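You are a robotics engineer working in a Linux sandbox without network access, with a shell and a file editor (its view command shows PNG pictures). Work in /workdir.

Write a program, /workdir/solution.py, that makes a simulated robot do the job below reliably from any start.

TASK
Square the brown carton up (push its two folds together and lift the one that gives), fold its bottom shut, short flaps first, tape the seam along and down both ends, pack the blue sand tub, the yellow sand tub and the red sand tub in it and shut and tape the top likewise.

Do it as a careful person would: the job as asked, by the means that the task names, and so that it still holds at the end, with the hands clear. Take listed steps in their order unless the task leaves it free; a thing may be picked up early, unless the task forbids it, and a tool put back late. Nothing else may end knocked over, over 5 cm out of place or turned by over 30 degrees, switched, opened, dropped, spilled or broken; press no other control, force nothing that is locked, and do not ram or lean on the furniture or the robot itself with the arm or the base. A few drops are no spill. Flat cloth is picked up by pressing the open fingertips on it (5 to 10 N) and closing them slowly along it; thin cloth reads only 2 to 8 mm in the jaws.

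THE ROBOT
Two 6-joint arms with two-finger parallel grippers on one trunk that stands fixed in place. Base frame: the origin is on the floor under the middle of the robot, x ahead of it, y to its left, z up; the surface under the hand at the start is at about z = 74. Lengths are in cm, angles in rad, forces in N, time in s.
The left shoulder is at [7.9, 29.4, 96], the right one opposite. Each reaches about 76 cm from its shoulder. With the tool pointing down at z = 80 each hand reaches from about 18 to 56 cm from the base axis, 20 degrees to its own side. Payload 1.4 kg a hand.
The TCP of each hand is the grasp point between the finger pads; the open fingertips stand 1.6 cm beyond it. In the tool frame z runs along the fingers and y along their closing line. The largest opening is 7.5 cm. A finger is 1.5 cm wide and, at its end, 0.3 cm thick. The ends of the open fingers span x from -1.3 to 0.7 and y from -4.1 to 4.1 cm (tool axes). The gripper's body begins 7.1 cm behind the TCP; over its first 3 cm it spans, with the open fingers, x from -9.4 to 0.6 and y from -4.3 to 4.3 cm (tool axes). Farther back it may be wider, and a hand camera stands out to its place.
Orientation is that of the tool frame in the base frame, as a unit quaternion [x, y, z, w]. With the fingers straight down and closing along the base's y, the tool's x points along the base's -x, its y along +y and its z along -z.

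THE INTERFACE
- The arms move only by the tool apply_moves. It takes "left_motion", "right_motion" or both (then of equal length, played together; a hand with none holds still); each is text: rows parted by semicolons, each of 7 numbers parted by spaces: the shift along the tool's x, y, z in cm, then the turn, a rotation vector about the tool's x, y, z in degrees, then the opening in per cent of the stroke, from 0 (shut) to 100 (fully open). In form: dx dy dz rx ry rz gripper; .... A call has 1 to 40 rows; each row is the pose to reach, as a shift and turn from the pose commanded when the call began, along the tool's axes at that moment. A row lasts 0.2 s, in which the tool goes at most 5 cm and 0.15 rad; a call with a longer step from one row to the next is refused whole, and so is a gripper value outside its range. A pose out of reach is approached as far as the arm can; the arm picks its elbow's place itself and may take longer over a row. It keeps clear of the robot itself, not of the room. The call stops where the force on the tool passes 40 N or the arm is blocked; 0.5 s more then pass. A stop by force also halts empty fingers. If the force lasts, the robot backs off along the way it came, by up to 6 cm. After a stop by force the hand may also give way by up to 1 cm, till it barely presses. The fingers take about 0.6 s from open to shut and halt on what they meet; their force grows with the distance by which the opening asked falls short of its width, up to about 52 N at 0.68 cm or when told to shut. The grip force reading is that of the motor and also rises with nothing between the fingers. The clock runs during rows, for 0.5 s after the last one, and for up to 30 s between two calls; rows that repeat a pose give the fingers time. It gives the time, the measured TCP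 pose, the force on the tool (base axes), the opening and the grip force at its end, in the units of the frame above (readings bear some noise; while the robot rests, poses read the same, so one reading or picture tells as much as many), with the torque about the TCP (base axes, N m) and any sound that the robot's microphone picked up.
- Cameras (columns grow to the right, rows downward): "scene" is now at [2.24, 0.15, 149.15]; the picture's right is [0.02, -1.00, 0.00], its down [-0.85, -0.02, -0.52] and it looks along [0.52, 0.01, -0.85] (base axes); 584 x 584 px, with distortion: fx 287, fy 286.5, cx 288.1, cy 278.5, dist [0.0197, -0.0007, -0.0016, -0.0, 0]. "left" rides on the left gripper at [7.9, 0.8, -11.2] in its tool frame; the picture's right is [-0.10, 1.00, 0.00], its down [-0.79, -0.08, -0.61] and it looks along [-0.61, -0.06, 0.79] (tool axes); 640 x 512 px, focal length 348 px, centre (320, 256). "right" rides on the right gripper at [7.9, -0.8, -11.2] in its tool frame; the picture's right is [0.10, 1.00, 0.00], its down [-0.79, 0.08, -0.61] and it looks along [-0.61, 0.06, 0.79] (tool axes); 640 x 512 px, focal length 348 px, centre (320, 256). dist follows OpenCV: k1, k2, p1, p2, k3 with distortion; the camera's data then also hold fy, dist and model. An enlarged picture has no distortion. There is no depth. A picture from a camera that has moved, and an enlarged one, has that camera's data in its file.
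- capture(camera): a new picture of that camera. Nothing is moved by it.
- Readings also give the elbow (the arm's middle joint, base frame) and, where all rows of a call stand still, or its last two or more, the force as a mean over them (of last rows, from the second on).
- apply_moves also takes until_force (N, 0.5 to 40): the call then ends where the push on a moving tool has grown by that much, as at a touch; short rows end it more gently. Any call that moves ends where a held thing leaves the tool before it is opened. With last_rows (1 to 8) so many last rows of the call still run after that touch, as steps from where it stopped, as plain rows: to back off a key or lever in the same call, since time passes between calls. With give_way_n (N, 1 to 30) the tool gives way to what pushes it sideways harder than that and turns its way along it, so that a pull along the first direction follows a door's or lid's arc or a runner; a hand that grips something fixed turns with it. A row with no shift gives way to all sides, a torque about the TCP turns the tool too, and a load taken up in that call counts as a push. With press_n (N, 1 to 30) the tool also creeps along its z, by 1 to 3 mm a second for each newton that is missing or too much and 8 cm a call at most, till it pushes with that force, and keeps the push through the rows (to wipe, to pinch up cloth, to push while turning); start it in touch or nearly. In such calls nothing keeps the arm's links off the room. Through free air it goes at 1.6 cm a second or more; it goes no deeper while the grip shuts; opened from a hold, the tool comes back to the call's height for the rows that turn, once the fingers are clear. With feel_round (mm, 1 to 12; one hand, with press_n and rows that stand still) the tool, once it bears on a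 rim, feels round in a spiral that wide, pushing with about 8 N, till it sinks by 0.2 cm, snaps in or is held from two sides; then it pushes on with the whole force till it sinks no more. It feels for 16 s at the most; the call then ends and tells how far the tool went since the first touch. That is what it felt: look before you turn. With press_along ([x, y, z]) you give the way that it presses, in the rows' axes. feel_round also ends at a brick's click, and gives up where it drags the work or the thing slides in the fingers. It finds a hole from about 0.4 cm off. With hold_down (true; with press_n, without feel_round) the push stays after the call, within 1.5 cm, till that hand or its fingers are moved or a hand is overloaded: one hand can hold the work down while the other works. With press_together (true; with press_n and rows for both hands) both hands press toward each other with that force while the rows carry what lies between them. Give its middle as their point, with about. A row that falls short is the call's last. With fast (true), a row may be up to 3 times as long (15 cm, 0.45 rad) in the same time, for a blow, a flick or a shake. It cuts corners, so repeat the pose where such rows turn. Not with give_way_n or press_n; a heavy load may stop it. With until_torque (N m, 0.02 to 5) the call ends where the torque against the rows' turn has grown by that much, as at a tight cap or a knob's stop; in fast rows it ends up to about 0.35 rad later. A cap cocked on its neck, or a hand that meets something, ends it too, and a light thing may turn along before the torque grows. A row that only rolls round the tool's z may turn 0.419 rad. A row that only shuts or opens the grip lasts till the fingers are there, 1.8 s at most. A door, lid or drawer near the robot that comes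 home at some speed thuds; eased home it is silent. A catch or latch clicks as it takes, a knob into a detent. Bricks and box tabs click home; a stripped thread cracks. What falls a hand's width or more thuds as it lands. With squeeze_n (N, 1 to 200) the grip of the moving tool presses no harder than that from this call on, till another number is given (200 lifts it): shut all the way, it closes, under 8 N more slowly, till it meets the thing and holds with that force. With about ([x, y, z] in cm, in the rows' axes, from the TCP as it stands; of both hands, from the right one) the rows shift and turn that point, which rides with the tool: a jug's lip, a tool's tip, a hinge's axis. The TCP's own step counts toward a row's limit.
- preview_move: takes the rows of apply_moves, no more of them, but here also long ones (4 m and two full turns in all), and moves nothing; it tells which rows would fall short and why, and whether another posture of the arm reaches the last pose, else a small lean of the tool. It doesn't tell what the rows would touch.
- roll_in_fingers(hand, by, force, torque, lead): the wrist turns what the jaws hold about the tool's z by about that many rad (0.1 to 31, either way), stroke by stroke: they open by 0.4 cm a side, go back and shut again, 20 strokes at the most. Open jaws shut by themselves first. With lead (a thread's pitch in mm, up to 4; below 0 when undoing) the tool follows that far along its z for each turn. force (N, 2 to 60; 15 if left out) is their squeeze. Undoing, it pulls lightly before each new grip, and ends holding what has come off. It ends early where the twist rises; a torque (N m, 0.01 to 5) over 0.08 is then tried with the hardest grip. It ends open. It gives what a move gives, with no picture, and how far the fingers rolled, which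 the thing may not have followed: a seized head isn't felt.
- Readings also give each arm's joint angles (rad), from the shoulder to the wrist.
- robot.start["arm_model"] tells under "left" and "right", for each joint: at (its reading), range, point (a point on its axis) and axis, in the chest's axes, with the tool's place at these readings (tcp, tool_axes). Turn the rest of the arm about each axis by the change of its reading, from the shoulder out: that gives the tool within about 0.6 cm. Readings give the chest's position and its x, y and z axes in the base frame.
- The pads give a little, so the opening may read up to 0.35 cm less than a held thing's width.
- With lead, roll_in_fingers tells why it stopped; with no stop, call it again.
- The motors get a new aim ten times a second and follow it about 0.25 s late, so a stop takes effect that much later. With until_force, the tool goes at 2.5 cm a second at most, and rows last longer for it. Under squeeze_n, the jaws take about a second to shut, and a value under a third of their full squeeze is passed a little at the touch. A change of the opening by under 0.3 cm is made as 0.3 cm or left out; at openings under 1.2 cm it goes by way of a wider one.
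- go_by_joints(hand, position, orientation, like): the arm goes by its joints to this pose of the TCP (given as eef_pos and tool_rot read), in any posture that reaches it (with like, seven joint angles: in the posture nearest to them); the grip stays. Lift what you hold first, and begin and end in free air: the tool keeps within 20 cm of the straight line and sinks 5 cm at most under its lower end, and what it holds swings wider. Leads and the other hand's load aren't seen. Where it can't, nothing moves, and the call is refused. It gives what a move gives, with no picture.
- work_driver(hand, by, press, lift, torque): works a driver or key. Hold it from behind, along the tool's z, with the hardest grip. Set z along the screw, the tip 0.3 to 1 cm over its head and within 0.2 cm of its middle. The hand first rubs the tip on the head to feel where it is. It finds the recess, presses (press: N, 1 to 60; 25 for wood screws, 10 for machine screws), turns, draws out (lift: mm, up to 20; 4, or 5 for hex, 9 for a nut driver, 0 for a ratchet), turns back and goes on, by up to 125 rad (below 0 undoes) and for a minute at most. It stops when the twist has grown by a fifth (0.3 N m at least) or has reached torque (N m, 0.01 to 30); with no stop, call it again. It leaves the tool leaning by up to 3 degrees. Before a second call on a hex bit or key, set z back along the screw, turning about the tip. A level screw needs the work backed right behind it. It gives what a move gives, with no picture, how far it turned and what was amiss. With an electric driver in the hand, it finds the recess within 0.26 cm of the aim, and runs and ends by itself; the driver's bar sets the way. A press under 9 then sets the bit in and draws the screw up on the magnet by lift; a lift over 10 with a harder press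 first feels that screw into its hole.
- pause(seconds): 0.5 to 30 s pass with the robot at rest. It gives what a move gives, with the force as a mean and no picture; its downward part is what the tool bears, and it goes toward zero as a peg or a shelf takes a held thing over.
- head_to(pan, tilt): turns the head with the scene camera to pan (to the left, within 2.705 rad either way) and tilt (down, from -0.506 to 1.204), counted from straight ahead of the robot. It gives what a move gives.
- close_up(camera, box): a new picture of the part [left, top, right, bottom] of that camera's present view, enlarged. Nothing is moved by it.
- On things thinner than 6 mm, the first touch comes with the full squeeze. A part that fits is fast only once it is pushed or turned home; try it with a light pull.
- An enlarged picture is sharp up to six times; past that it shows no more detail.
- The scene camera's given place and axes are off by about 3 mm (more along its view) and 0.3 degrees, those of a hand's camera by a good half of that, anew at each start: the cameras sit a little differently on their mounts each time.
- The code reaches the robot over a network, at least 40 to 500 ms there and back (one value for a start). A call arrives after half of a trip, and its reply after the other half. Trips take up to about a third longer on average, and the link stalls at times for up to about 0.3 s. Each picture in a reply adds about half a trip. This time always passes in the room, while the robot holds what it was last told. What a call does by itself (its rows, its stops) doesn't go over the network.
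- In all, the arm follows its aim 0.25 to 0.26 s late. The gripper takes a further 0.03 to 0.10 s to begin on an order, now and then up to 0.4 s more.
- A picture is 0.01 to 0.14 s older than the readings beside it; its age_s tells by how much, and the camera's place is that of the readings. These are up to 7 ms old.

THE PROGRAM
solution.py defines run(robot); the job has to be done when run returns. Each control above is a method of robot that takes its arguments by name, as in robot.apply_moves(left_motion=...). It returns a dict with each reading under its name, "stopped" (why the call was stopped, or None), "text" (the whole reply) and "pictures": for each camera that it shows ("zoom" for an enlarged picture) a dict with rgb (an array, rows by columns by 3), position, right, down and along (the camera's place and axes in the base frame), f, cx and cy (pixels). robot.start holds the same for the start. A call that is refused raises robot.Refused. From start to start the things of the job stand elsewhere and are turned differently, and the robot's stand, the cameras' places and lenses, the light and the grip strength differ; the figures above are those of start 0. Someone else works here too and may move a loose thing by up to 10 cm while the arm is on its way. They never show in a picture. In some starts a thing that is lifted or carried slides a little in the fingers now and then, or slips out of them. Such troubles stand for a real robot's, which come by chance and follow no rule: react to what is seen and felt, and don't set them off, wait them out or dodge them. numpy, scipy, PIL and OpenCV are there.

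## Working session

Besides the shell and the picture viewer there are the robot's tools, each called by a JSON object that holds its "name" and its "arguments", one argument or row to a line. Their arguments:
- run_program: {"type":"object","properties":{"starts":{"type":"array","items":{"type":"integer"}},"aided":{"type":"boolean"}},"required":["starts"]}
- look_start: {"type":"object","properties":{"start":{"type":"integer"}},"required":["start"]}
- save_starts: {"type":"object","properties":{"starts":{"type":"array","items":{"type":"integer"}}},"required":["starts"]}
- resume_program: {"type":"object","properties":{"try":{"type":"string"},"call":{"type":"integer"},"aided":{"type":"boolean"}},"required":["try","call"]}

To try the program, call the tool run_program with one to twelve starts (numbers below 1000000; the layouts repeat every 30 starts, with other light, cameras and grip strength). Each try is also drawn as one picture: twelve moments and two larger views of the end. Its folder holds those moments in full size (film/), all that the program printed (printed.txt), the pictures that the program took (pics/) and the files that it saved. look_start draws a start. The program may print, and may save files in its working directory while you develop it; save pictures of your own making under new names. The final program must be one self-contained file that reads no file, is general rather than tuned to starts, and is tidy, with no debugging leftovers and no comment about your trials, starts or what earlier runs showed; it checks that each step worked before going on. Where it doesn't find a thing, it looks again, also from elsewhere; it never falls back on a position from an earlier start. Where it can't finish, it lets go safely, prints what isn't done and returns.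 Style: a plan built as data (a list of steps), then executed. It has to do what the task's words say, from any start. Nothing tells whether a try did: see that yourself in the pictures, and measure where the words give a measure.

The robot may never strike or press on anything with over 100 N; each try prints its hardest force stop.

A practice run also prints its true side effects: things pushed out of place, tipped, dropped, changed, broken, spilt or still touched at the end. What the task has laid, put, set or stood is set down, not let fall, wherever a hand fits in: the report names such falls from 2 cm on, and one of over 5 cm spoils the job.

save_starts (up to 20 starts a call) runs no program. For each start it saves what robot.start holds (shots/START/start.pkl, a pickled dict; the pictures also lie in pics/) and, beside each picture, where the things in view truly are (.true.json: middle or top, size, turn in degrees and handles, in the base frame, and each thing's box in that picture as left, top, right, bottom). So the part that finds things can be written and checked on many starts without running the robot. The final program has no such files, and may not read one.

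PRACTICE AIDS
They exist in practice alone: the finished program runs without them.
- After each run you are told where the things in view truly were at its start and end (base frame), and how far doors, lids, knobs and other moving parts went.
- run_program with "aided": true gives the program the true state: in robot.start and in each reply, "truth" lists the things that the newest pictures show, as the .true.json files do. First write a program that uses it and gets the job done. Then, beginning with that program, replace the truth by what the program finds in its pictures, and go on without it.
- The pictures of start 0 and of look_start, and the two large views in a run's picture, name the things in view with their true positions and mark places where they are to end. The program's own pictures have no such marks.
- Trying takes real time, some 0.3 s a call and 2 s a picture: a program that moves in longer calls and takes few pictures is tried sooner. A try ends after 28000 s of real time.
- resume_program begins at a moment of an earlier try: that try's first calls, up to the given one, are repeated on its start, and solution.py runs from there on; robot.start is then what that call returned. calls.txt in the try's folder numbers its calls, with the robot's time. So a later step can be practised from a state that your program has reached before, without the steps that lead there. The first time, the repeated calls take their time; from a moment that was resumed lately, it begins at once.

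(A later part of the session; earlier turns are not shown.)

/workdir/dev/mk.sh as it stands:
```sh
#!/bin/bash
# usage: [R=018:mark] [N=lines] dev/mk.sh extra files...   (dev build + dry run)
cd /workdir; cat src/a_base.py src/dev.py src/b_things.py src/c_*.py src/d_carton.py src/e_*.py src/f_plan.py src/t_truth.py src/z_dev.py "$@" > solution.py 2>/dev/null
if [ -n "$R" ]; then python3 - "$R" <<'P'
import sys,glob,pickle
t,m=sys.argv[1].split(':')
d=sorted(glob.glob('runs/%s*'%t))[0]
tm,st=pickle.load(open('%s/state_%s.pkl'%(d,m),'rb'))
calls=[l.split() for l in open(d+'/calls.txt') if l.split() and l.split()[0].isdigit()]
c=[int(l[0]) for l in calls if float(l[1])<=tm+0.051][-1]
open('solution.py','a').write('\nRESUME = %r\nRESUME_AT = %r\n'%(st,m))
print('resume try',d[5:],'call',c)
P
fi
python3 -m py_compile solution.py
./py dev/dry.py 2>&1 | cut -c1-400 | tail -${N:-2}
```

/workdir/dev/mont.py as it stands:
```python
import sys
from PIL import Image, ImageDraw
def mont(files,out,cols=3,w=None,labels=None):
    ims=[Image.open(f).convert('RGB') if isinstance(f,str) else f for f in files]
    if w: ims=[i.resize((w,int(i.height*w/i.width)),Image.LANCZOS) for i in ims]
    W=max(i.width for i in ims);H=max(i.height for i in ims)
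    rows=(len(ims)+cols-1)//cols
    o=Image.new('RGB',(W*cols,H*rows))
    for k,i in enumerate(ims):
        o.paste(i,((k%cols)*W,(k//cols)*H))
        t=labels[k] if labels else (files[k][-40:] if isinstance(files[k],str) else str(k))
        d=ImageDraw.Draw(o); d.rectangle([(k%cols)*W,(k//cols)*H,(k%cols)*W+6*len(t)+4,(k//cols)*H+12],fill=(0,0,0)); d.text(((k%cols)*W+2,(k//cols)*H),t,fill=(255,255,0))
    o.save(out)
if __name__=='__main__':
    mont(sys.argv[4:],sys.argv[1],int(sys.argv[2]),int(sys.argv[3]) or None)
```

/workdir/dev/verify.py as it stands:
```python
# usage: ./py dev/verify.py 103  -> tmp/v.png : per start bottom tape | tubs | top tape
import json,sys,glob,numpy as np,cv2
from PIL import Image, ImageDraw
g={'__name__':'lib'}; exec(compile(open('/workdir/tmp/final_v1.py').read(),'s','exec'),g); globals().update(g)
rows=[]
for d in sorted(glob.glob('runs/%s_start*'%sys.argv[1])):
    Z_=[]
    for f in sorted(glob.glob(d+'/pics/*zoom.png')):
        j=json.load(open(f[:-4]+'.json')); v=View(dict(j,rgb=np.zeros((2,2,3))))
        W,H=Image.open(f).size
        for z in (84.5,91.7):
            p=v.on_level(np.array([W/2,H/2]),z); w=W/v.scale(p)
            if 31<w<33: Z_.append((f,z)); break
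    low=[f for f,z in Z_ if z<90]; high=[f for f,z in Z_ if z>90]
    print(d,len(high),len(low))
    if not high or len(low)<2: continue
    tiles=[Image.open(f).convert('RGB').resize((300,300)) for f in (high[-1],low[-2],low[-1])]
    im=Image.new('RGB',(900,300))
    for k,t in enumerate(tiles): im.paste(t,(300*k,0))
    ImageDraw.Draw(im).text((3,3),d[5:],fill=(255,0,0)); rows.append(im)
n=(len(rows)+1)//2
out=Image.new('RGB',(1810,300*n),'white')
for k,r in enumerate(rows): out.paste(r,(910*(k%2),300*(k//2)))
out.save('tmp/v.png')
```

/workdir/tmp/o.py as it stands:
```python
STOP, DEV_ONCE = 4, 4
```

```bash
cd /workdir && ./py dev/verify.py 131; grep -n "" runs/131_start257/calls.txt | sed -n '515,625p' | cut -c1-150 | awk 'NR%1==0' | head -120
```

```text
runs/131_start223 3 6
runs/131_start225 3 6
runs/131_start226 3 6
runs/131_start229 3 7
runs/131_start230 3 6
runs/131_start233 3 6
runs/131_start254 3 6
runs/131_start257 3 7
runs/131_start258 3 6
runs/131_start287 3 6
515:515 1165.1 s close_up
516:516 1165.9 s capture
517:517 1166.3 s close_up
518:518 1173.9 s apply_moves
519:519 1174.1 s close_up
520:520 1176.0 s apply_moves
521:521 1177.5 s apply_moves
522:522 1178.5 s apply_moves
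523:523 1179.7 s apply_moves
524:524 1180.9 s apply_moves
525:525 1182.1 s apply_moves
526:526 1188.7 s apply_moves
527:527 1188.9 s capture
528:528 1189.3 s close_up
529:529 1190.2 s capture
530:530 1190.6 s close_up
531:531 1197.8 s apply_moves
532:532 1198.1 s close_up
533:533 1200.0 s apply_moves
534:534 1201.7 s apply_moves
535:535 1208.7 s apply_moves
536:536 1217.5 s pause
537:537 1221.4 s apply_moves
538:538 1227.0 s apply_moves
539:539 1227.2 s capture
540:540 1227.6 s close_up
541:541 1228.5 s capture
542:542 1228.9 s close_up
543:543 1230.6 s capture
544:544 1231.0 s close_up
545:545 1232.7 s capture
546:546 1233.1 s close_up
547:547 1239.2 s apply_moves
548:548 1243.2 s apply_moves
549:549 1243.4 s close_up
550:550 1246.7 s apply_moves
551:551 1247.7 s apply_moves
552:552 1250.3 s apply_moves
553:553 1250.5 s capture
554:554 1250.9 s close_up
555:555 1252.4 s apply_moves
556:556 1254.8 s apply_moves
557:557 1261.2 s apply_moves
558:558 1266.8 s apply_moves
559:559 1267.0 s capture
560:560 1267.4 s close_up
561:561 1268.2 s capture
562:562 1268.5 s close_up
563:563 1269.2 s capture
564:564 1269.6 s close_up
565:565 1277.0 s apply_moves
566:566 1277.2 s capture
567:567 1278.9 s apply_moves
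568:568 1280.7 s apply_moves
569:569 1282.3 s apply_moves
570:570 1289.2 s apply_moves
571:571 1289.5 s close_up
572:572 1291.2 s apply_moves
573:573 1294.2 s apply_moves
574:574 1294.5 s capture
575:575 1294.9 s close_up
576:576 1303.6 s apply_moves
577:577 1304.9 s pause
578:578 1305.1 s close_up
579:579 1307.0 s apply_moves
580:580 1308.3 s apply_moves
581:581 1309.6 s apply_moves
582:582 1310.6 s apply_moves
583:583 1311.7 s apply_moves
584:584 1313.9 s apply_moves
585:585 1315.5 s apply_moves
586:586 1316.6 s apply_moves
587:587 1318.0 s apply_moves
588:588 1324.2 s apply_moves
589:589 1332.5 s apply_moves
590:590 1334.2 s apply_moves
591:591 1335.2 s apply_moves
592:592 1336.1 s apply_moves
593:593 1337.5 s apply_moves
594:594 1338.8 s apply_moves
595:595 1344.4 s apply_moves
596:596 1344.7 s capture
597:597 1345.0 s close_up
598:598 1345.8 s close_up
599:599 1346.2 s capture
600:600 1346.5 s close_up
601:601 1347.4 s capture
602:602 1347.7 s close_up
603:603 1349.5 s capture
604:604 1349.9 s close_up
605:605 1351.5 s capture
606:606 1351.9 s close_up
607:607 1352.7 s capture
608:608 1353.0 s close_up
609:609 1353.8 s capture
610:610 1354.1 s close_up
611:611 1354.8 s capture
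612:612 1355.2 s close_up
613:613 1362.3 s apply_moves
614:614 1362.6 s capture
615:615 1364.3 s apply_moves
616:616 1366.0 s apply_moves
617:617 1367.6 s apply_moves
618:618 1374.6 s apply_moves
619:619 1374.8 s close_up
620:620 1376.5 s apply_moves
621:621 1379.7 s apply_moves
622:622 1379.9 s capture
623:623 1380.4 s close_up
624:624 1388.9 s apply_moves
625:625 1390.2 s pause
```

View /workdir/tmp/v.png

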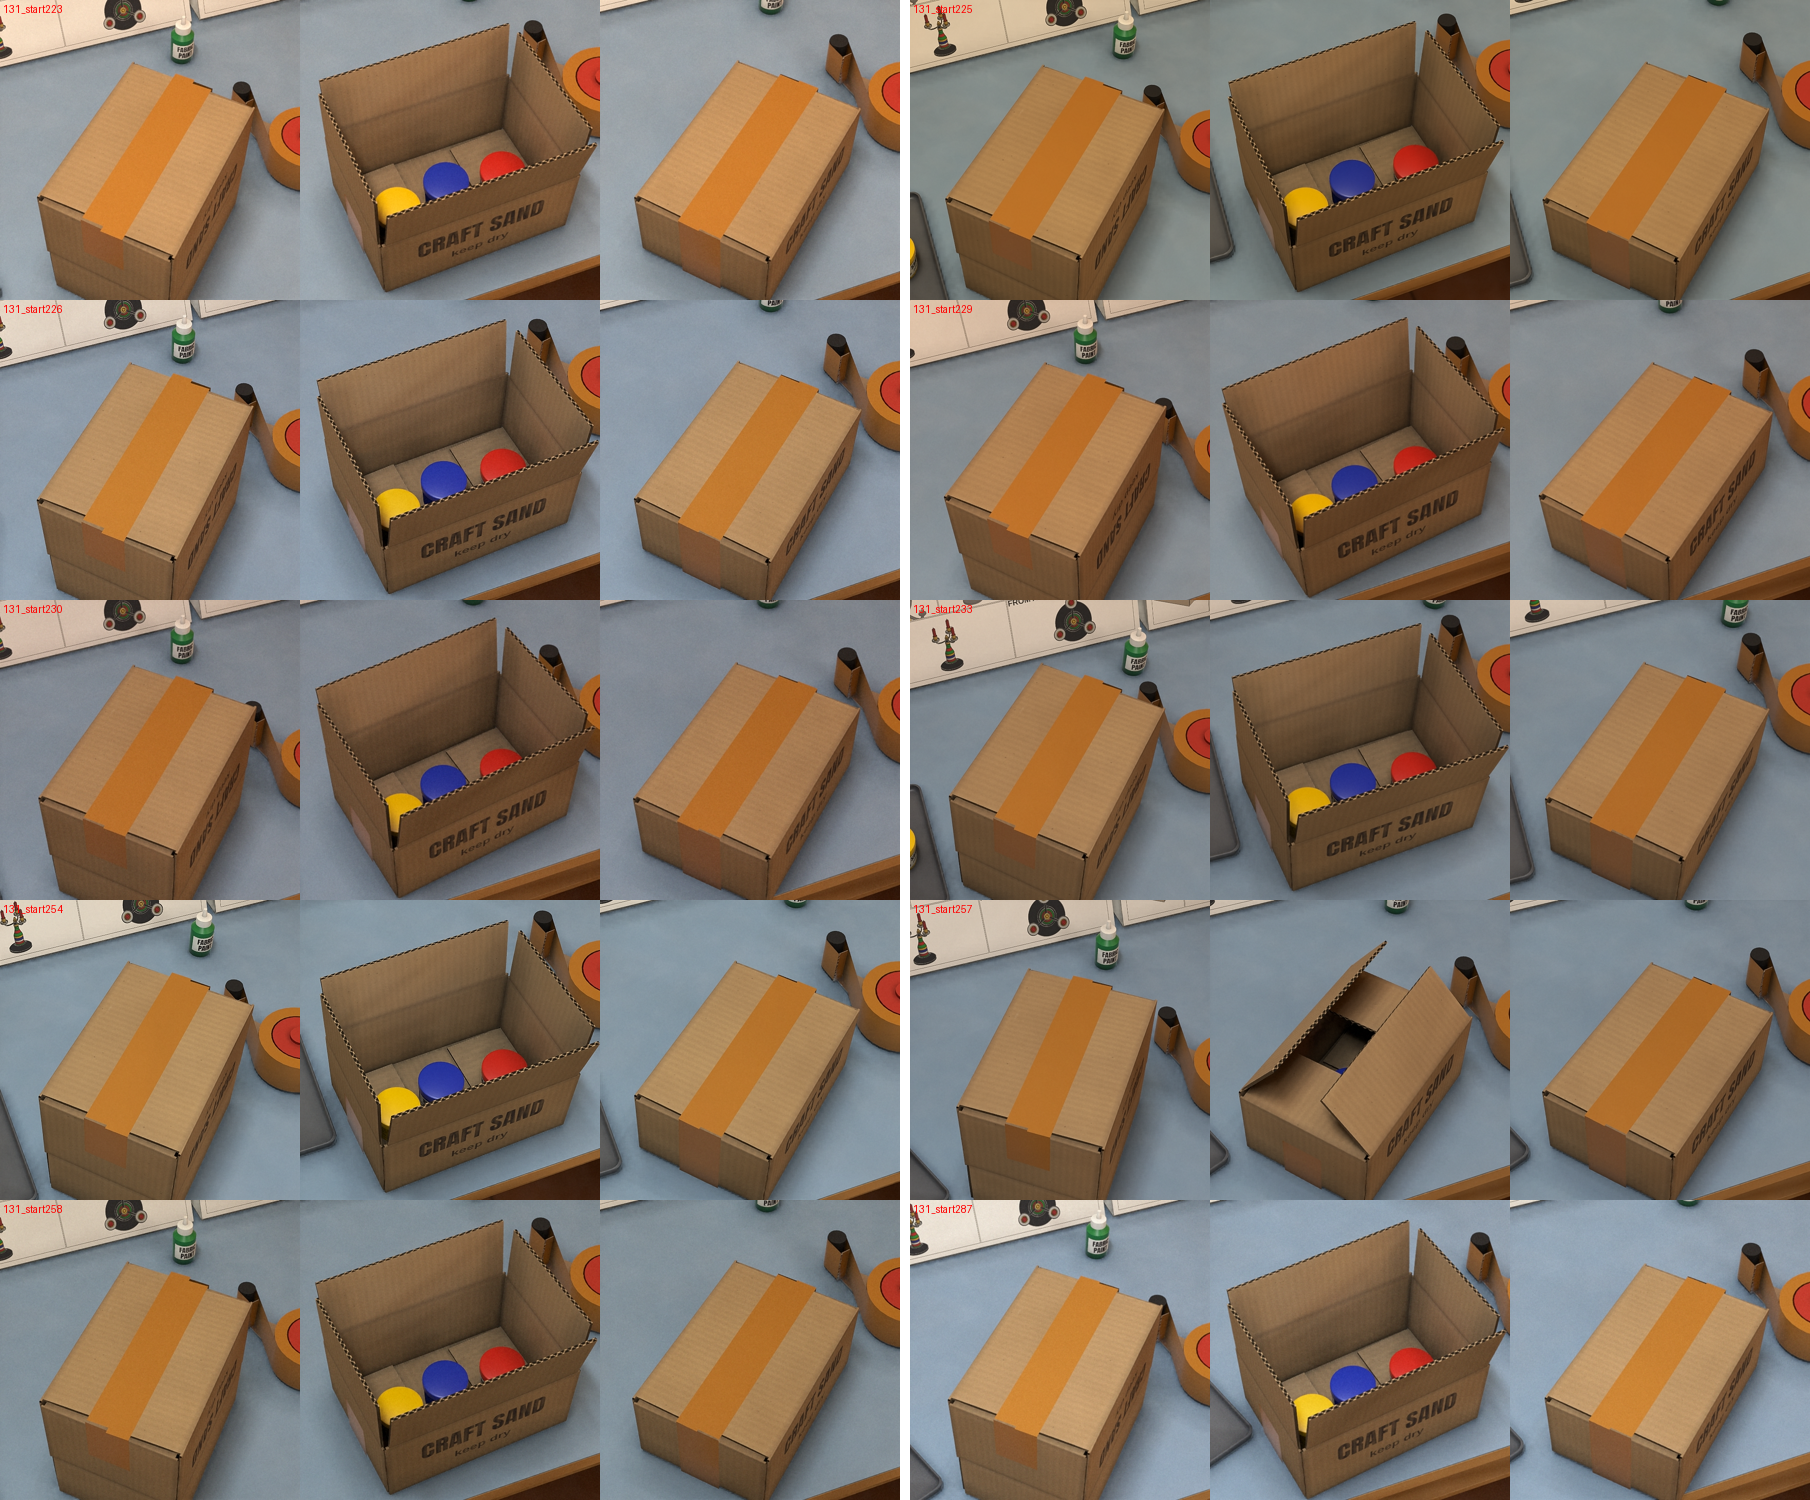

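```bash
cd /workdir && ls runs/131_start257/pics/*.png | awk -F/ '{print $4}' | tail -110 | tr '\n' ' '; sed -n '470,515p' runs/131_start257/calls.txt | tr '\n' ';'; grep -n "def confirm_box" -A28 src/c_work.py; grep -n "def see_box" -A45 src/c_work.py
```

```text
422_scene.png 423_scene.png 424_scene.png 427_right.png 436_scene.png 438_right.png 443_zoom.png 449_scene.png 450_zoom.png 451_zoom.png 452_scene.png 453_zoom.png 454_scene.png 455_scene.png 458_right.png 463_zoom.png 469_scene.png 470_zoom.png 471_zoom.png 472_scene.png 473_zoom.png 474_scene.png 476_left.png 485_scene.png 488_right.png 493_zoom.png 499_scene.png 500_zoom.png 501_zoom.png 502_scene.png 503_zoom.png 506_zoom.png 526_scene.png 527_zoom.png 528_scene.png 529_zoom.png 531_zoom.png 543_scene.png 544_zoom.png 545_scene.png 546_zoom.png 548_zoom.png 555_scene.png 556_zoom.png 557_scene.png 558_zoom.png 560_zoom.png 568_scene.png 569_zoom.png 570_scene.png 571_zoom.png 573_zoom.png 580_scene.png 581_zoom.png 582_scene.png 583_zoom.png 584_scene.png 585_zoom.png 586_scene.png 587_zoom.png 590_zoom.png 594_scene.png 595_zoom.png 600_scene.png 601_zoom.png 602_scene.png 603_zoom.png 604_scene.png 605_zoom.png 607_right.png 612_zoom.png 615_scene.png 616_zoom.png 619_zoom.png 637_scene.png 638_zoom.png 639_zoom.png 640_scene.png 641_zoom.png 642_scene.png 643_zoom.png 644_scene.png 645_zoom.png 646_scene.png 647_zoom.png 648_scene.png 649_zoom.png 650_scene.png 651_zoom.png 652_scene.png 653_zoom.png 655_right.png 660_zoom.png 663_scene.png 664_zoom.png 667_zoom.png 708_scene.png 709_zoom.png 710_zoom.png 711_scene.png 712_zoom.png 713_scene.png 714_zoom.png 715_scene.png 716_zoom.png 718_right.png 730_scene.png 731_zoom.png 732_scene.png 733_zoom.png 470 1048.8 s apply_moves;471 1050.0 s apply_moves;472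 1051.1 s apply_moves;473 1052.4 s apply_moves;474 1053.5 s apply_moves;475 1054.7 s apply_moves;476 1055.8 s apply_moves;477 1057.0 s apply_moves;478 1058.4 s apply_moves;479 1059.5 s apply_moves;480 1060.7 s apply_moves;481 1071.4 s pause;482 1074.6 s apply_moves;483 1079.8 s apply_moves;484 1086.0 s apply_moves;485 1086.2 s capture;486 1086.6 s close_up;487 1087.5 s capture;488 1087.9 s close_up;489 1094.0 s apply_moves;490 1094.3 s close_up;491 1096.2 s apply_moves;492 1097.9 s apply_moves;493 1102.9 s apply_moves;494 1106.5 s apply_moves;495 1109.7 s apply_moves;496 1112.6 s apply_moves;497 1116.8 s apply_moves;498 1125.5 s pause;499 1129.3 s apply_moves;500 1135.5 s apply_moves;501 1140.1 s apply_moves;502 1140.4 s capture;503 1140.8 s close_up;504 1141.6 s capture;505 1142.1 s close_up;506 1149.5 s apply_moves;507 1149.7 s close_up;508 1151.8 s apply_moves;509 1153.5 s apply_moves;510 1154.8 s apply_moves;511 1156.0 s apply_moves;512 1157.2 s apply_moves;513 1164.4 s apply_moves;514 1164.7 s capture;515 1165.1 s close_up;255:def confirm_box(job):
256-    """With the hands about to touch it, make sure that the carton is still where it was seen."""
257-    view, colours, hidden = glance(job, job.rig.blocks['carton'].centre, 26)
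258-    evidence = carton_evidence(job, view, colours, hidden)
259-    values, misfit = fit_carton(job, view, evidence, job.stance, [job.carton])
260-    gain = outline_misfit(view, evidence, carton_shape(job.stance, np.r_[job.carton[:4], values[4:]])) - misfit
261-    log('   CONFIRM', f1(values[:4] - job.carton[:4]), 'misfit %.2f gain %.2f' % (misfit, gain))  #DEV
262-    if gain > 0.06 and (norm(values[:2] - job.carton[:2]) > 1.3 or abs(values[2] - job.carton[2]) > 7):
263-        raise Trouble('the carton has been moved')
264-
265-
266-def free_spot(job, x, y, yaw, length, width):
267-    """The place nearest to (x, y), to the right of the tray, where an outline of these half sizes is clear of it."""
268-    outline = [(a, b, 0) for a in np.linspace(-length, length, 13) for b in np.linspace(-width, width, 13)] @ turn(Z, yaw).T
269-    while job.rig.blocks['tray'].gap(np.c_[outline + (x, y, TABLE), np.zeros(len(outline))]).min() < 1.2:
270-        y -= 0.25
271-    return vec(x, y, TABLE)
272-
273-
274-def survey(job):
275-    """Find everything, and choose the places to work at."""
276-    job.rig.blocks['things'] = Block(vec(75, 0, TABLE), 0, vec(47, 120, 8))
277-    park(job)
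278-    search(job, partial(see_table, job))
279-    search(job, partial(see_tray, job))
280-    job.gun_home = see_gun(job)
281-    for colour in COLOURS:
282-        see_tub(job, colour)
283-    flat = see_box(job)
232:def see_box(job, stances=(), scan=()):
233-    """Find the carton in one of these stances, and measure the flaps named in scan."""
234-    def find():
235-        view, colours, hidden = glance(job)
236-        brown = carton_evidence(job, view, colours, hidden) > 0.5
237-        view, colours, hidden = glance(job, table_patch(job, view, brown, TABLE + 6 * (job.stance != FLAT), 6).mean(0), 26)
238-        evidence = carton_evidence(job, view, colours, hidden)
239-        fits = {stance: fit_carton(job, view, evidence, stance, carton_guesses(job, view, evidence, stance))
240-                for stance in stances or [job.stance]}
241-        stance = min(fits, key=lambda stance: fits[stance][1])
242-        values = np.r_[fits[stance][0][:4], job.flaps]
243-        if scan:
244-            values[4:] = flap_angles(view, colours.light, evidence, stance, values, scan)
245-        dev_carton(view, evidence, stance, values, fits.values())  #DEV
246-        if fits[stance][1] > 0.22:
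247-            raise Trouble('the carton is not found')
248-        return stance, values
249-
250-    job.stance, job.carton = search(job, find)
251-    job.expect()
252-    return job.box
253-
254-
255-def confirm_box(job):
256-    """With the hands about to touch it, make sure that the carton is still where it was seen."""
257-    view, colours, hidden = glance(job, job.rig.blocks['carton'].centre, 26)
258-    evidence = carton_evidence(job, view, colours, hidden)
259-    values, misfit = fit_carton(job, view, evidence, job.stance, [job.carton])
260-    gain = outline_misfit(view, evidence, carton_shape(job.stance, np.r_[job.carton[:4], values[4:]])) - misfit
261-    log('   CONFIRM', f1(values[:4] - job.carton[:4]), 'misfit %.2f gain %.2f' % (misfit, gain))  #DEV
262-    if gain > 0.06 and (norm(values[:2] - job.carton[:2]) > 1.3 or abs(values[2] - job.carton[2]) > 7):
263-        raise Trouble('the carton has been moved')
264-
265-
266-def free_spot(job, x, y, yaw, length, width):
267-    """The place nearest to (x, y), to the right of the tray, where an outline of these half sizes is clear of it."""
268-    outline = [(a, b, 0) for a in np.linspace(-length, length, 13) for b in np.linspace(-width, width, 13)] @ turn(Z, yaw).T
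269-    while job.rig.blocks['tray'].gap(np.c_[outline + (x, y, TABLE), np.zeros(len(outline))]).min() < 1.2:
270-        y -= 0.25
271-    return vec(x, y, TABLE)
272-
273-
274-def survey(job):
275-    """Find everything, and choose the places to work at."""
276-    job.rig.blocks['things'] = Block(vec(75, 0, TABLE), 0, vec(47, 120, 8))
277-    park(job)
```

```bash
cd /workdir && P=runs/131_start257/pics; ./py dev/mont.py tmp/m.png 4 440 $P/501_zoom.png $P/544_zoom.png $P/548_zoom.png $P/556_zoom.png $P/560_zoom.png $P/569_zoom.png $P/573_zoom.png $P/581_zoom.png; grep -n "def flap_angles" -A40 src/c_*.py | cut -d- -f2- | cut -c1-170
```

```text
src/c_see.py:162:def flap_angles(view, light, evidence, stance, values, which):
163-    """The angles at which the flaps' free edges lie best on edges in the picture."""
164-    slope = np.dstack([cv2.Sobel(light, cv2.CV_32F, *order) for order in ((1, 0), (0, 1))]) * (evidence != 0)[..., None]
165-    axes = carton_axes(stance, *values[:4])
166-    walls = [np.array([a, b, b - 10 * axes[3], a - 10 * axes[3]]) for a, b, _, _ in carton_flaps(*axes, values[4:])]
167-    along = np.linspace(0.1, 0.97, 24)[:, None]
168-
169-    def merit(angles, k):
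170-        flaps = carton_flaps(*axes, angles)
171-        a, b, c, d = flaps.pop(k)
172-        total = 0
173-        for begin, end in ((a, d), (b, c), (d, c)):
174-            points = begin + along * (end - begin)
175-            way = unit(np.diff(view.pixel([begin, end]), axis=0)[0])
176-            aside = np.cross(unit(end - begin), unit(begin - view.p))
177-            band = points + np.array([-0.15, 0, 0.15])[:, None, None] * unit(aside)
178-            strength = np.minimum(np.abs(view.sample(slope, band) @ (-way[1], way[0])).max(0) / 0.3, 1)
179-            astray = view.sample(evidence, band).max(0) < -0.9
180-            total += np.mean((strength - 0.35 - 2 * astray) * in_sight(view.p, points, walls + flaps))
181-        return total + evidence_within(view, evidence, carton_shape(stance, np.r_[values[:4], angles])) / view.scale(axes[0]) ** 2 / 15
182-
183-    angles = np.array(values[4:], float)
184-    for k in which + which[:-1]:
185-        options = np.tile(angles, (32, 1))
186-        options[:, k] = np.linspace(-32, 92, 32)
187-        angles = max(options, key=partial(merit, k=k))
188-    return angles
189-
190-
191-def tub_shape(lid, axes=np.eye(3)):
192-    """A tub's lid and its body, turned about its middle to these axes."""
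193-    parts = cylinder((TUB_HEIGHT / 2 - 0.45) * Z, TUB_RADIUS, 0.9), cylinder(vec(0, 0, 0), TUB_RADIUS - 0.15, TUB_HEIGHT)
194-    return [lid - TUB_HEIGHT / 2 * Z + part @ axes.T for part in parts]
195-
196-
197-def gun_shape(hub, axes):
198-    """The roll and the handle of a gun with these axes (columns: toward its head, to its left, up)."""
199-    return [hub + part @ axes.T for part in (cylinder(vec(0, 0, 0.1), 5.33, 5), cuboid(vec(-12.3, -2.6, 0), (6.6, 1.1, 1.05)))]
200-
201-
202-def head_shape(hub, axes):
```

View /workdir/tmp/m.png

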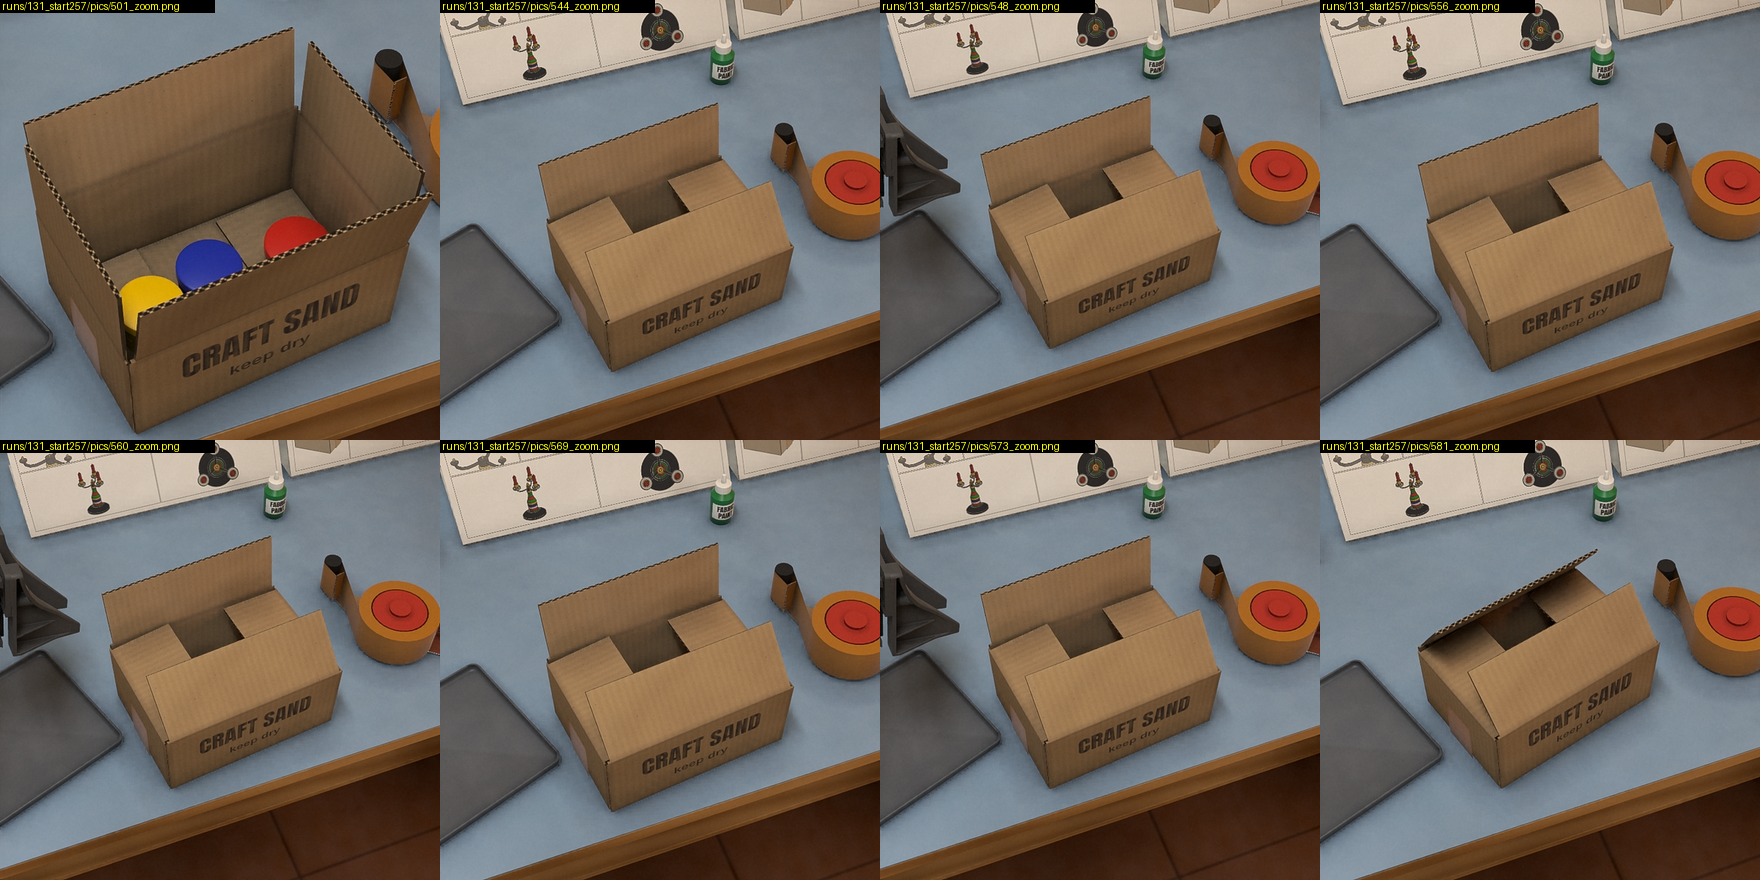

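```bash
cd /workdir && cat src/dev.py src/z_dev.py | cut -c1-200; cat src/t_truth.py | head -70 | cut -c1-200
```

```text
# ---------------------------------------------------------------- DEV
import pickle, os, sys, traceback
LOG = open('log.txt', 'a', buffering=1) if __name__ != 'lib' else sys.stdout
TRUTH = {}
DEV = dict(quiet=0, time=0, margin=9)


def log(*a):
    print(*a, file=LOG)


def dev_start(start):
    if 'arm_model' not in start:
        start = dict(start, arm_model=ARM0)
        start.setdefault('chest position', [0, 0, 96])
    if not all(h in start.get('pictures', {}) for h in HANDS):
        d = dict(rgb=0, position=[0, 0, 0], right=X, down=Y, along=Z, f=1, cx=0, cy=0)
        start = dict(start, pictures=dict(left=d, right=d))
    return start


def dev_read(rig, r):
    DEV['time'] = r.get('time', DEV['time']); DEV['rig'] = rig
    for x in r.get('truth') or []:
        TRUTH[x['name']] = x
    DEV['heard'] = ''.join(l[7:] for l in r.get('text', '').split('\n') if l.startswith('heard:'))
    if r.get('truth'): DEV['fresh'] = {x['name']: x for x in r['truth']}


def dev_row(arm, q, margin):
    if margin < DEV['margin']:
        DEV['margin'] = margin; DEV['margin_q'] = (arm.name[0], np.round(q, 2).tolist(), f1(arm.fk(q)[0]))


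def dev_closest(arm, p, fit):
    a = math.degrees(norm(fit.fun[3:]) / 5)
    if a > DEV.get('bent', (0,))[0]: DEV['bent'] = (round(a, 1), arm.name[0], f1(p), np.round(fit.x, 2).tolist())


def f1(v):
    return '(' + ' '.join('%.1f' % x for x in v) + ')'


def dev_moved(rig, part, r):
    extra = [l for l in r['text'].split('\n') if l and not l.startswith(('time', 'stops so far', 'stopped in', 'left_', 'right_', 'chest', 'head', 'left joints', 'right joints', 'truth'))]
    if not DEV['quiet'] or r['stopped'] or any(not e.startswith('heard') for e in extra):
        log('t%.0f' % r['time'], *['%s %s e%s%s w%.1f' % (a.name[0], f1(a.goal()), f1(a.at() - a.goal()), ' F' + f1(a.force) + 'lag %.1f*%.2f' % (norm(a.command[0] - a.fk(a.q)[0]), DEV['share'][a.name


def dev_follow(rig, ways, row, extras):
    if not DEV.get('dry'):
        log('   F', *['%s miss %s extra %s' % (h[0], f1(w.p - rig.arms[h].at()), f1(extras[h])) for h, w in zip(ways, row)])


def angles():
    if not TRUTH: return
    ab = lambda n: ''.join(w[0].upper() if w == 'back' else w[0] for w in n.split()[2:])
    c = TRUTH.get('brown carton', {})
    log('   ANG', ' '.join('%s=%.0f' % (ab(n), t['now']) for n, t in sorted(TRUTH.items()) if 'now' in t), c.get('centre'), c.get('yaw'), c.get('tilt'))


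def dev_trouble(e):
    log('TROUBLE', e, [(f.name, f.lineno) for f in traceback.extract_tb(e.__traceback__)][1:])
    log('   BENT', *DEV.pop('bent', ()))
    if DEV.get('dry'): raise RuntimeError(e)
    DEV['quiet'] = 0
    try: DEV['rig'].zoom(vec(48, -22, 84), 32); angles()
    except Exception: pass


def mark(job, name):
    rig = job.rig
    log('MARK', name, DEV['time'])
    if DEV.get('bent', (0,))[0] > 1: log('   BENT', *DEV['bent'])
    DEV['bent'] = (0,)
    st = dict(job={k: v for k, v in job.__dict__.items() if k != 'rig'}, blocks=rig.blocks,
              arms={h: {k: getattr(a, k) for k in 'camera dq dp point command aim grip force q adrift'.split()} for h, a in rig.arms.items()})
    def plain(x):
        if isinstance(x, dict): return {k: plain(v) for k, v in x.items()}
        if isinstance(x, View): return None
        if isinstance(x, tuple) and hasattr(x, '_fields'): return ('NT', type(x).__name__, [plain(v) for v in x])
        if isinstance(x, list): return [plain(v) for v in x]
        return x
    with open('state_%s.pkl' % name, 'wb') as f:
        pickle.dump((DEV['time'], pickle.dumps(plain(st))), f)
    return name == STOP


def resume(job):
    if 'RESUME' not in globals():
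        return 0
    def rich(x):
        if isinstance(x, dict): return {k: rich(v) for k, v in x.items()}
        if isinstance(x, tuple) and len(x) == 3 and isinstance(x[0], str) and x[0] == 'NT': return globals()[x[1]](*[rich(v) for v in x[2]])
        if isinstance(x, list): return [rich(v) for v in x]
        return x
    st = rich(pickle.loads(RESUME))
    job.__dict__.update(st['job']); job.rig.blocks = st['blocks']
    for h, d in st['arms'].items():
        job.rig.arms[h].__dict__.update(d)
    job.rig.face(*HEAD_POSES[0])
    return int(RESUME_AT) + 1


ARM0 = {'left': {'at': [0.32498, 0.30177, 0.0, 1.58598, 1.25926, 1.56957, 0.32655], 'range': [[-2.58309, 3.01942], [-1.53589, 2.05949], [0.0, 0.0], [0.03491, 3.05433], [-1.53589, 1.53589], [0.03491, 3


STOP, DEV_ONCE = None, 0


def carton_parts(x, now):
    R = Rotation.from_rotvec(x[3:6]).as_matrix(); u, w, m = R[:, 0], R[:, 1], R[:, 2]
    d, e = cos(x[6]) * u + sin(x[6]) * m, -sin(x[6]) * u + cos(x[6]) * m
    out = {}
    for name, c, inward, h, ax in (('front', -7.5 * d, m, 5.05, u), ('back', 7.5 * d, -m, 5.05, u), ('left', -11 * u, -e, 4.7, d), ('right', 11 * u, e, 4.7, d)):
        c = x[:3] + c - 0.175 * inward
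        out['brown carton' + ('' if name == 'front' else ' %s wall' % name)] = (c, None if name == 'front' else w)
        for end, k in (('top', 1), ('bottom', -1)):
            n = 'brown carton %s %s flap' % (name, end); f = now.get(n, 0)
            out[n] = (c + k * (h + 3.75 * cos(f)) * w + 3.75 * sin(f) * inward, ax)
    return out


def carton_fit(quiet=False):
    T = {k: t for k, t in DEV.get('fresh', {}).items() if 'brown carton' in k and 'inside' not in k and 'centre' in t}
    if DEV.get('dry') or len(T) < 3: return
    now = {k: t['now'] for k, t in T.items() if 'now' in t}
    def res(x):
        P = carton_parts(x, now); r = [0.003 * (x[6] - 90)]
        for k, t in T.items():
            r += list(P[k][0] - t['centre'])
            if 'axis' in t: r += list(10 * np.cross(P[k][1], t['axis']))
            if k.endswith('wall'): r.append(0.3 * (x[6] - (180 - t['now'] if 'back' in k else t['now'])))
        return r
    c0 = np.mean([t['centre'] for t in T.values()], 0)
    fit = min((least_squares(res, np.r_[c0, rotvec(turn(Z, yaw) @ turn(X, p)), 60]) for p in (0, -90, 180, 90) for yaw in (-90,)), key=lambda f: f.cost)
    x = fit.x; R = Rotation.from_rotvec(x[3:6]).as_matrix()
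    s = R[:, 0] * np.sign(R[1, 0])
    if not quiet:
        log('   CARTON', f1(x[:3]), 'yaw %.0f roll %.0f' % (heading(s), math.degrees(math.asin(s[2]))), 'pitch %.0f' % math.degrees(math.atan2(R[:, 1] @ toward(heading(s) - 90), R[2, 1])), 'a %.0f' % 
    return x[:3], heading(s), x[6]


def dev_carton(view, evidence, stance, values, fits):
    t = carton_fit(True)
    err = '' if t is None else 'err %s yaw %.1f skew %.0f' % (f1((carton_axes(stance, *values[:4])[0] - t[0])), values[2] - t[1], t[2])
    log('   BOX', stance, f1(values), 'misfit', ' '.join('%.2f' % f[1] for f in fits), err)
    dev_overlay('box', view, evidence, carton_shape(stance, values))
    angles()


def dev_overlay(name, view, evidence, parts):
    im = view.rgb.copy(); im[evidence == 0] //= 2
    for P in parts: cv2.polylines(im, [cv2.convexHull(np.round(view.pixel(P) * 16).astype(np.int32))], True, (0, 255, 0), 1, cv2.LINE_AA, 4)
    cv2.imwrite('%s_%04d.jpg' % (name, DEV['time']), im[..., ::-1])


def dev_seen(name, p, yaw=None):
    t = DEV.get('fresh', {}).get(name)
    log('   SEEN', name, DEV.pop('like', ''), f1(p[:2]), '' if t is None else 'err ' + f1(np.array(p[:2]) - t['centre'][:2]) + ('' if yaw is None else ' %.1f' % (yaw - t['yaw'])))


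def gun_truth(job, seam):
    t = DEV.get('fresh', {}).get('red tape gun')
    if t and not DEV.get('dry'):
        p, R = seam.arm.fk(seam.arm.q)
        c = p + R @ ((vec(-3.8, -0.95, 0) - job.grasp.place) @ job.grasp.axes)
        e = vec(*t['centre']) - c
        log('   GUN true-model s %.1f n %.1f z %.1f' % (e @ seam.s, e @ seam.n, e[2]), t.get('yaw'), t.get('tilt'))
```

```bash
cd /workdir && sed -n '274,310p' src/c_work.py; grep -n "def move" -A75 src/a_base.py | cut -d- -f2- | cut -c1-170
```

```text
def survey(job):
    """Find everything, and choose the places to work at."""
    job.rig.blocks['things'] = Block(vec(75, 0, TABLE), 0, vec(47, 120, 8))
    park(job)
    search(job, partial(see_table, job))
    search(job, partial(see_tray, job))
    job.gun_home = see_gun(job)
    for colour in COLOURS:
        see_tub(job, colour)
    flat = see_box(job)
    del job.rig.blocks['things']
    home = job.gun_home.hub
    y = max(-20.5, home[1] + 27.5)
    x = max(52, job.edge + 17)
    beside_gun = home[1] + np.interp(home[0] - x, (4, 9), (40.5, 35.5))
    job.flat = Box(free_spot(job, x, max(-19, beside_gun, min(flat.centre[1], -14)), 90, 11.4, 12.6), 90)
    x = max(46, job.edge + 10.5)
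    yaw = 97 + 1.3 * (x - 46)
    job.bench = Box(free_spot(job, max(x, 51.1 + y / 4), y, yaw, END, SIDE + 1.5), yaw)
    job.taping = Box(free_spot(job, max(48, job.edge + 11), y, TAPING_YAW, END, SIDE), TAPING_YAW)
    hub = vec(max(53, job.edge + 14), job.taping.centre[1] - 24, GUN_HEIGHT)
    job.gun_rest = Gun(hub, heading(hub - job.rig.right.points[0]) + 70)
    log('SPOTS', job.edge, job.right_end, f1(job.flat.centre), f1(job.bench.centre), f1(job.taping.centre))  #DEV


# Poses (x, y, z, azimuth, tilt, roll) in which the scene camera sees a hand's landmarks against the table.
SHOWING = dict(left=[(39, -24, 97, -20, 70, 85), (40, -25, 100, -95, 75, 0), (37, -19, 100, -90, 50, -85), (38, -21, 99, -80, 60, -100),
                     (52, -23, 91, -70, 75, -75), (54, -23, 90, -60, 75, -100), (49, -8, 99, -20, 70, -60), (51, -19, 87, 10, 70, -40)],
               right=[(48, -12, 91, 95, 60, 0), (43, -11, 96, 75, 75, -5), (44, -11, 90, 30, 70, -75), (44, -11, 97, 75, 75, 75),
                      (55, -14, 89, 85, 70, 105), (52, -21, 89, 75, 20, 65), (38, -13, 99, 15, 15, -15), (37, -31, 95, -45, 60, 55)])
TOUCHING = dict(left=((58, -70), (47, 0)), right=((47, 0), (20, 0)))


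def on_flat(job, flat, hand):
    """A place on top of the flat carton, well inside the table's edge, for this hand's fingertips."""
    along, height, nearest = dict(left=(7, 0.87, 35), right=(-14, 1.25, 42))[hand]
    place = flat.centre + along * flat.s + height * Z
348:    def move(self, left=None, right=None, step=3.0, swing=0.11, hold=0, restarts=2):
        """Take one or both hands through waypoints, by so many cm and rad a row at most."""
        ways = {self.arms[hand]: [w] if isinstance(w, Way) else w for hand, w in zip(HANDS, (left, right)) if w is not None}
        last = {arm: arm.way() for arm in ways}
        rows = {arm: [] for arm in ways}
        for k in range(max(map(len, ways.values()))):
            ahead = {arm: Way(*(old if new is None else new for old, new in zip(last[arm], w[min(k, len(w) - 1)])))
                     for arm, w in ways.items()}
            count = max(self.row_count(arm, last[arm], ahead[arm], step, swing) for arm in ways)
            for arm in ways:
                a, b = last[arm], ahead[arm]
                rows[arm] += [Way(a.p + (b.p - a.p) * t, blend(a.R, b.R, t), b.grip, a.force + (b.force - a.force) * t)
                              for t in np.arange(1, count + 1) / count]
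            last = ahead
        self.play({arm: r + r[-1:] * hold for arm, r in rows.items()}, restarts)

    def follow(self, only=1, **ways):
        """Take hands through waypoints, making up at each for how far the soft arms fell short (only along some axes)."""
        extras = {hand: np.zeros(3) for hand in ways}
        DEV['quiet'] = 1  #DEV
        for row in zip(*ways.values()):
            self.move(step=1, **{hand: way._replace(p=way.p + extras[hand]) for hand, way in zip(ways, row)})
            dev_follow(self, ways, row, extras)  #DEV
            for hand, way in zip(ways, row):
                extra = extras[hand] + 0.8 * only * (way.p - self.arms[hand].at())
                extras[hand] = extra / max(1, norm(extra) / 3)
        DEV['quiet'] = 0  #DEV

    def feel(self, arm, place):
        """From just above a surface, lower a hand by a slowly growing push, and return the height at which it bears."""
        for _ in range(5):
            self.move(**{arm.name: [Way(place, force=-push * Z) for push in np.linspace(0, 7, 11)]}, step=0.6)
            sunk, place = (place - arm.at())[2], arm.at()
            if sunk < 0.5:
                return place[2] + YIELD
        raise Trouble('there is nothing under the %s hand' % arm.name)

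    @staticmethod
    def row_count(arm, a, b, step, swing):
        push = norm(b.force - a.force)
        shift = max(norm(b.p - a.p) / step, norm(b.p - a.p - (b.R - a.R) @ arm.point) / 3.5)
        return max(1, math.ceil(max(shift + push / 2, norm(rotvec(a.R.T @ b.R)) / swing + push / 4) - 1e-6))

    @staticmethod
    def commands(arm, rows):
        """Each row with the pose that has to be commanded for it."""
        q, out = arm.q, []
        for row in rows:
            q = arm.closest(row.p - row.R @ arm.point, row.R, q)
            dev_row(arm, q, min((q - arm.low).min(), (arm.high - q).min()))  #DEV
            out.append((row, arm.command_for(q, row.force)))
        return out

    @staticmethod
    def divided(plans):
        """Split any row whose command is too far from the one before it."""
        out = {arm: [(None, arm.command)] for arm in plans}
        for rows in zip(*plans.values()):
            jumps = [(arm, row, *out[arm][-1][1], *command) for arm, (row, command) in zip(plans, rows)]
            count = 1 + int(max(max(norm(p - p0) / 4.9, norm(rotvec(R0.T @ R)) / 0.147) for _, _, p0, R0, p, R in jumps))
            for arm, row, p0, R0, p, R in jumps:
                out[arm] += [(row, (p0 + (p - p0) * t, blend(R0, R, t))) for t in np.arange(1, count + 1) / count]
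        return {arm: plan[1:] for arm, plan in out.items()}

    def send(self, plans):
        """Make one call of these rows."""
        motion = {}
        for arm, plan in plans.items():
            p0, R0 = arm.command
            motion[arm.name + '_motion'] = ';'.join(
                ' '.join('%.3f' % v for v in (*(R0.T @ (p - p0)), *np.degrees(rotvec(R0.T @ R)), row.grip))
                for row, (p, R) in plan)
        try:
            reply = self.read(self.robot.apply_moves(**motion))
        except self.robot.Refused as refusal:
            raise Trouble('a move was refused: %s' % refusal) from None
```

```bash
cd /workdir && printf "STOP, DEV_ONCE = None, 0\n" > tmp/o.py && dev/mk.sh tmp/o.py
```

```text
The carton is packed and taped.
DRY OK arms gap 1.7 time 899 cpu 14.2
```

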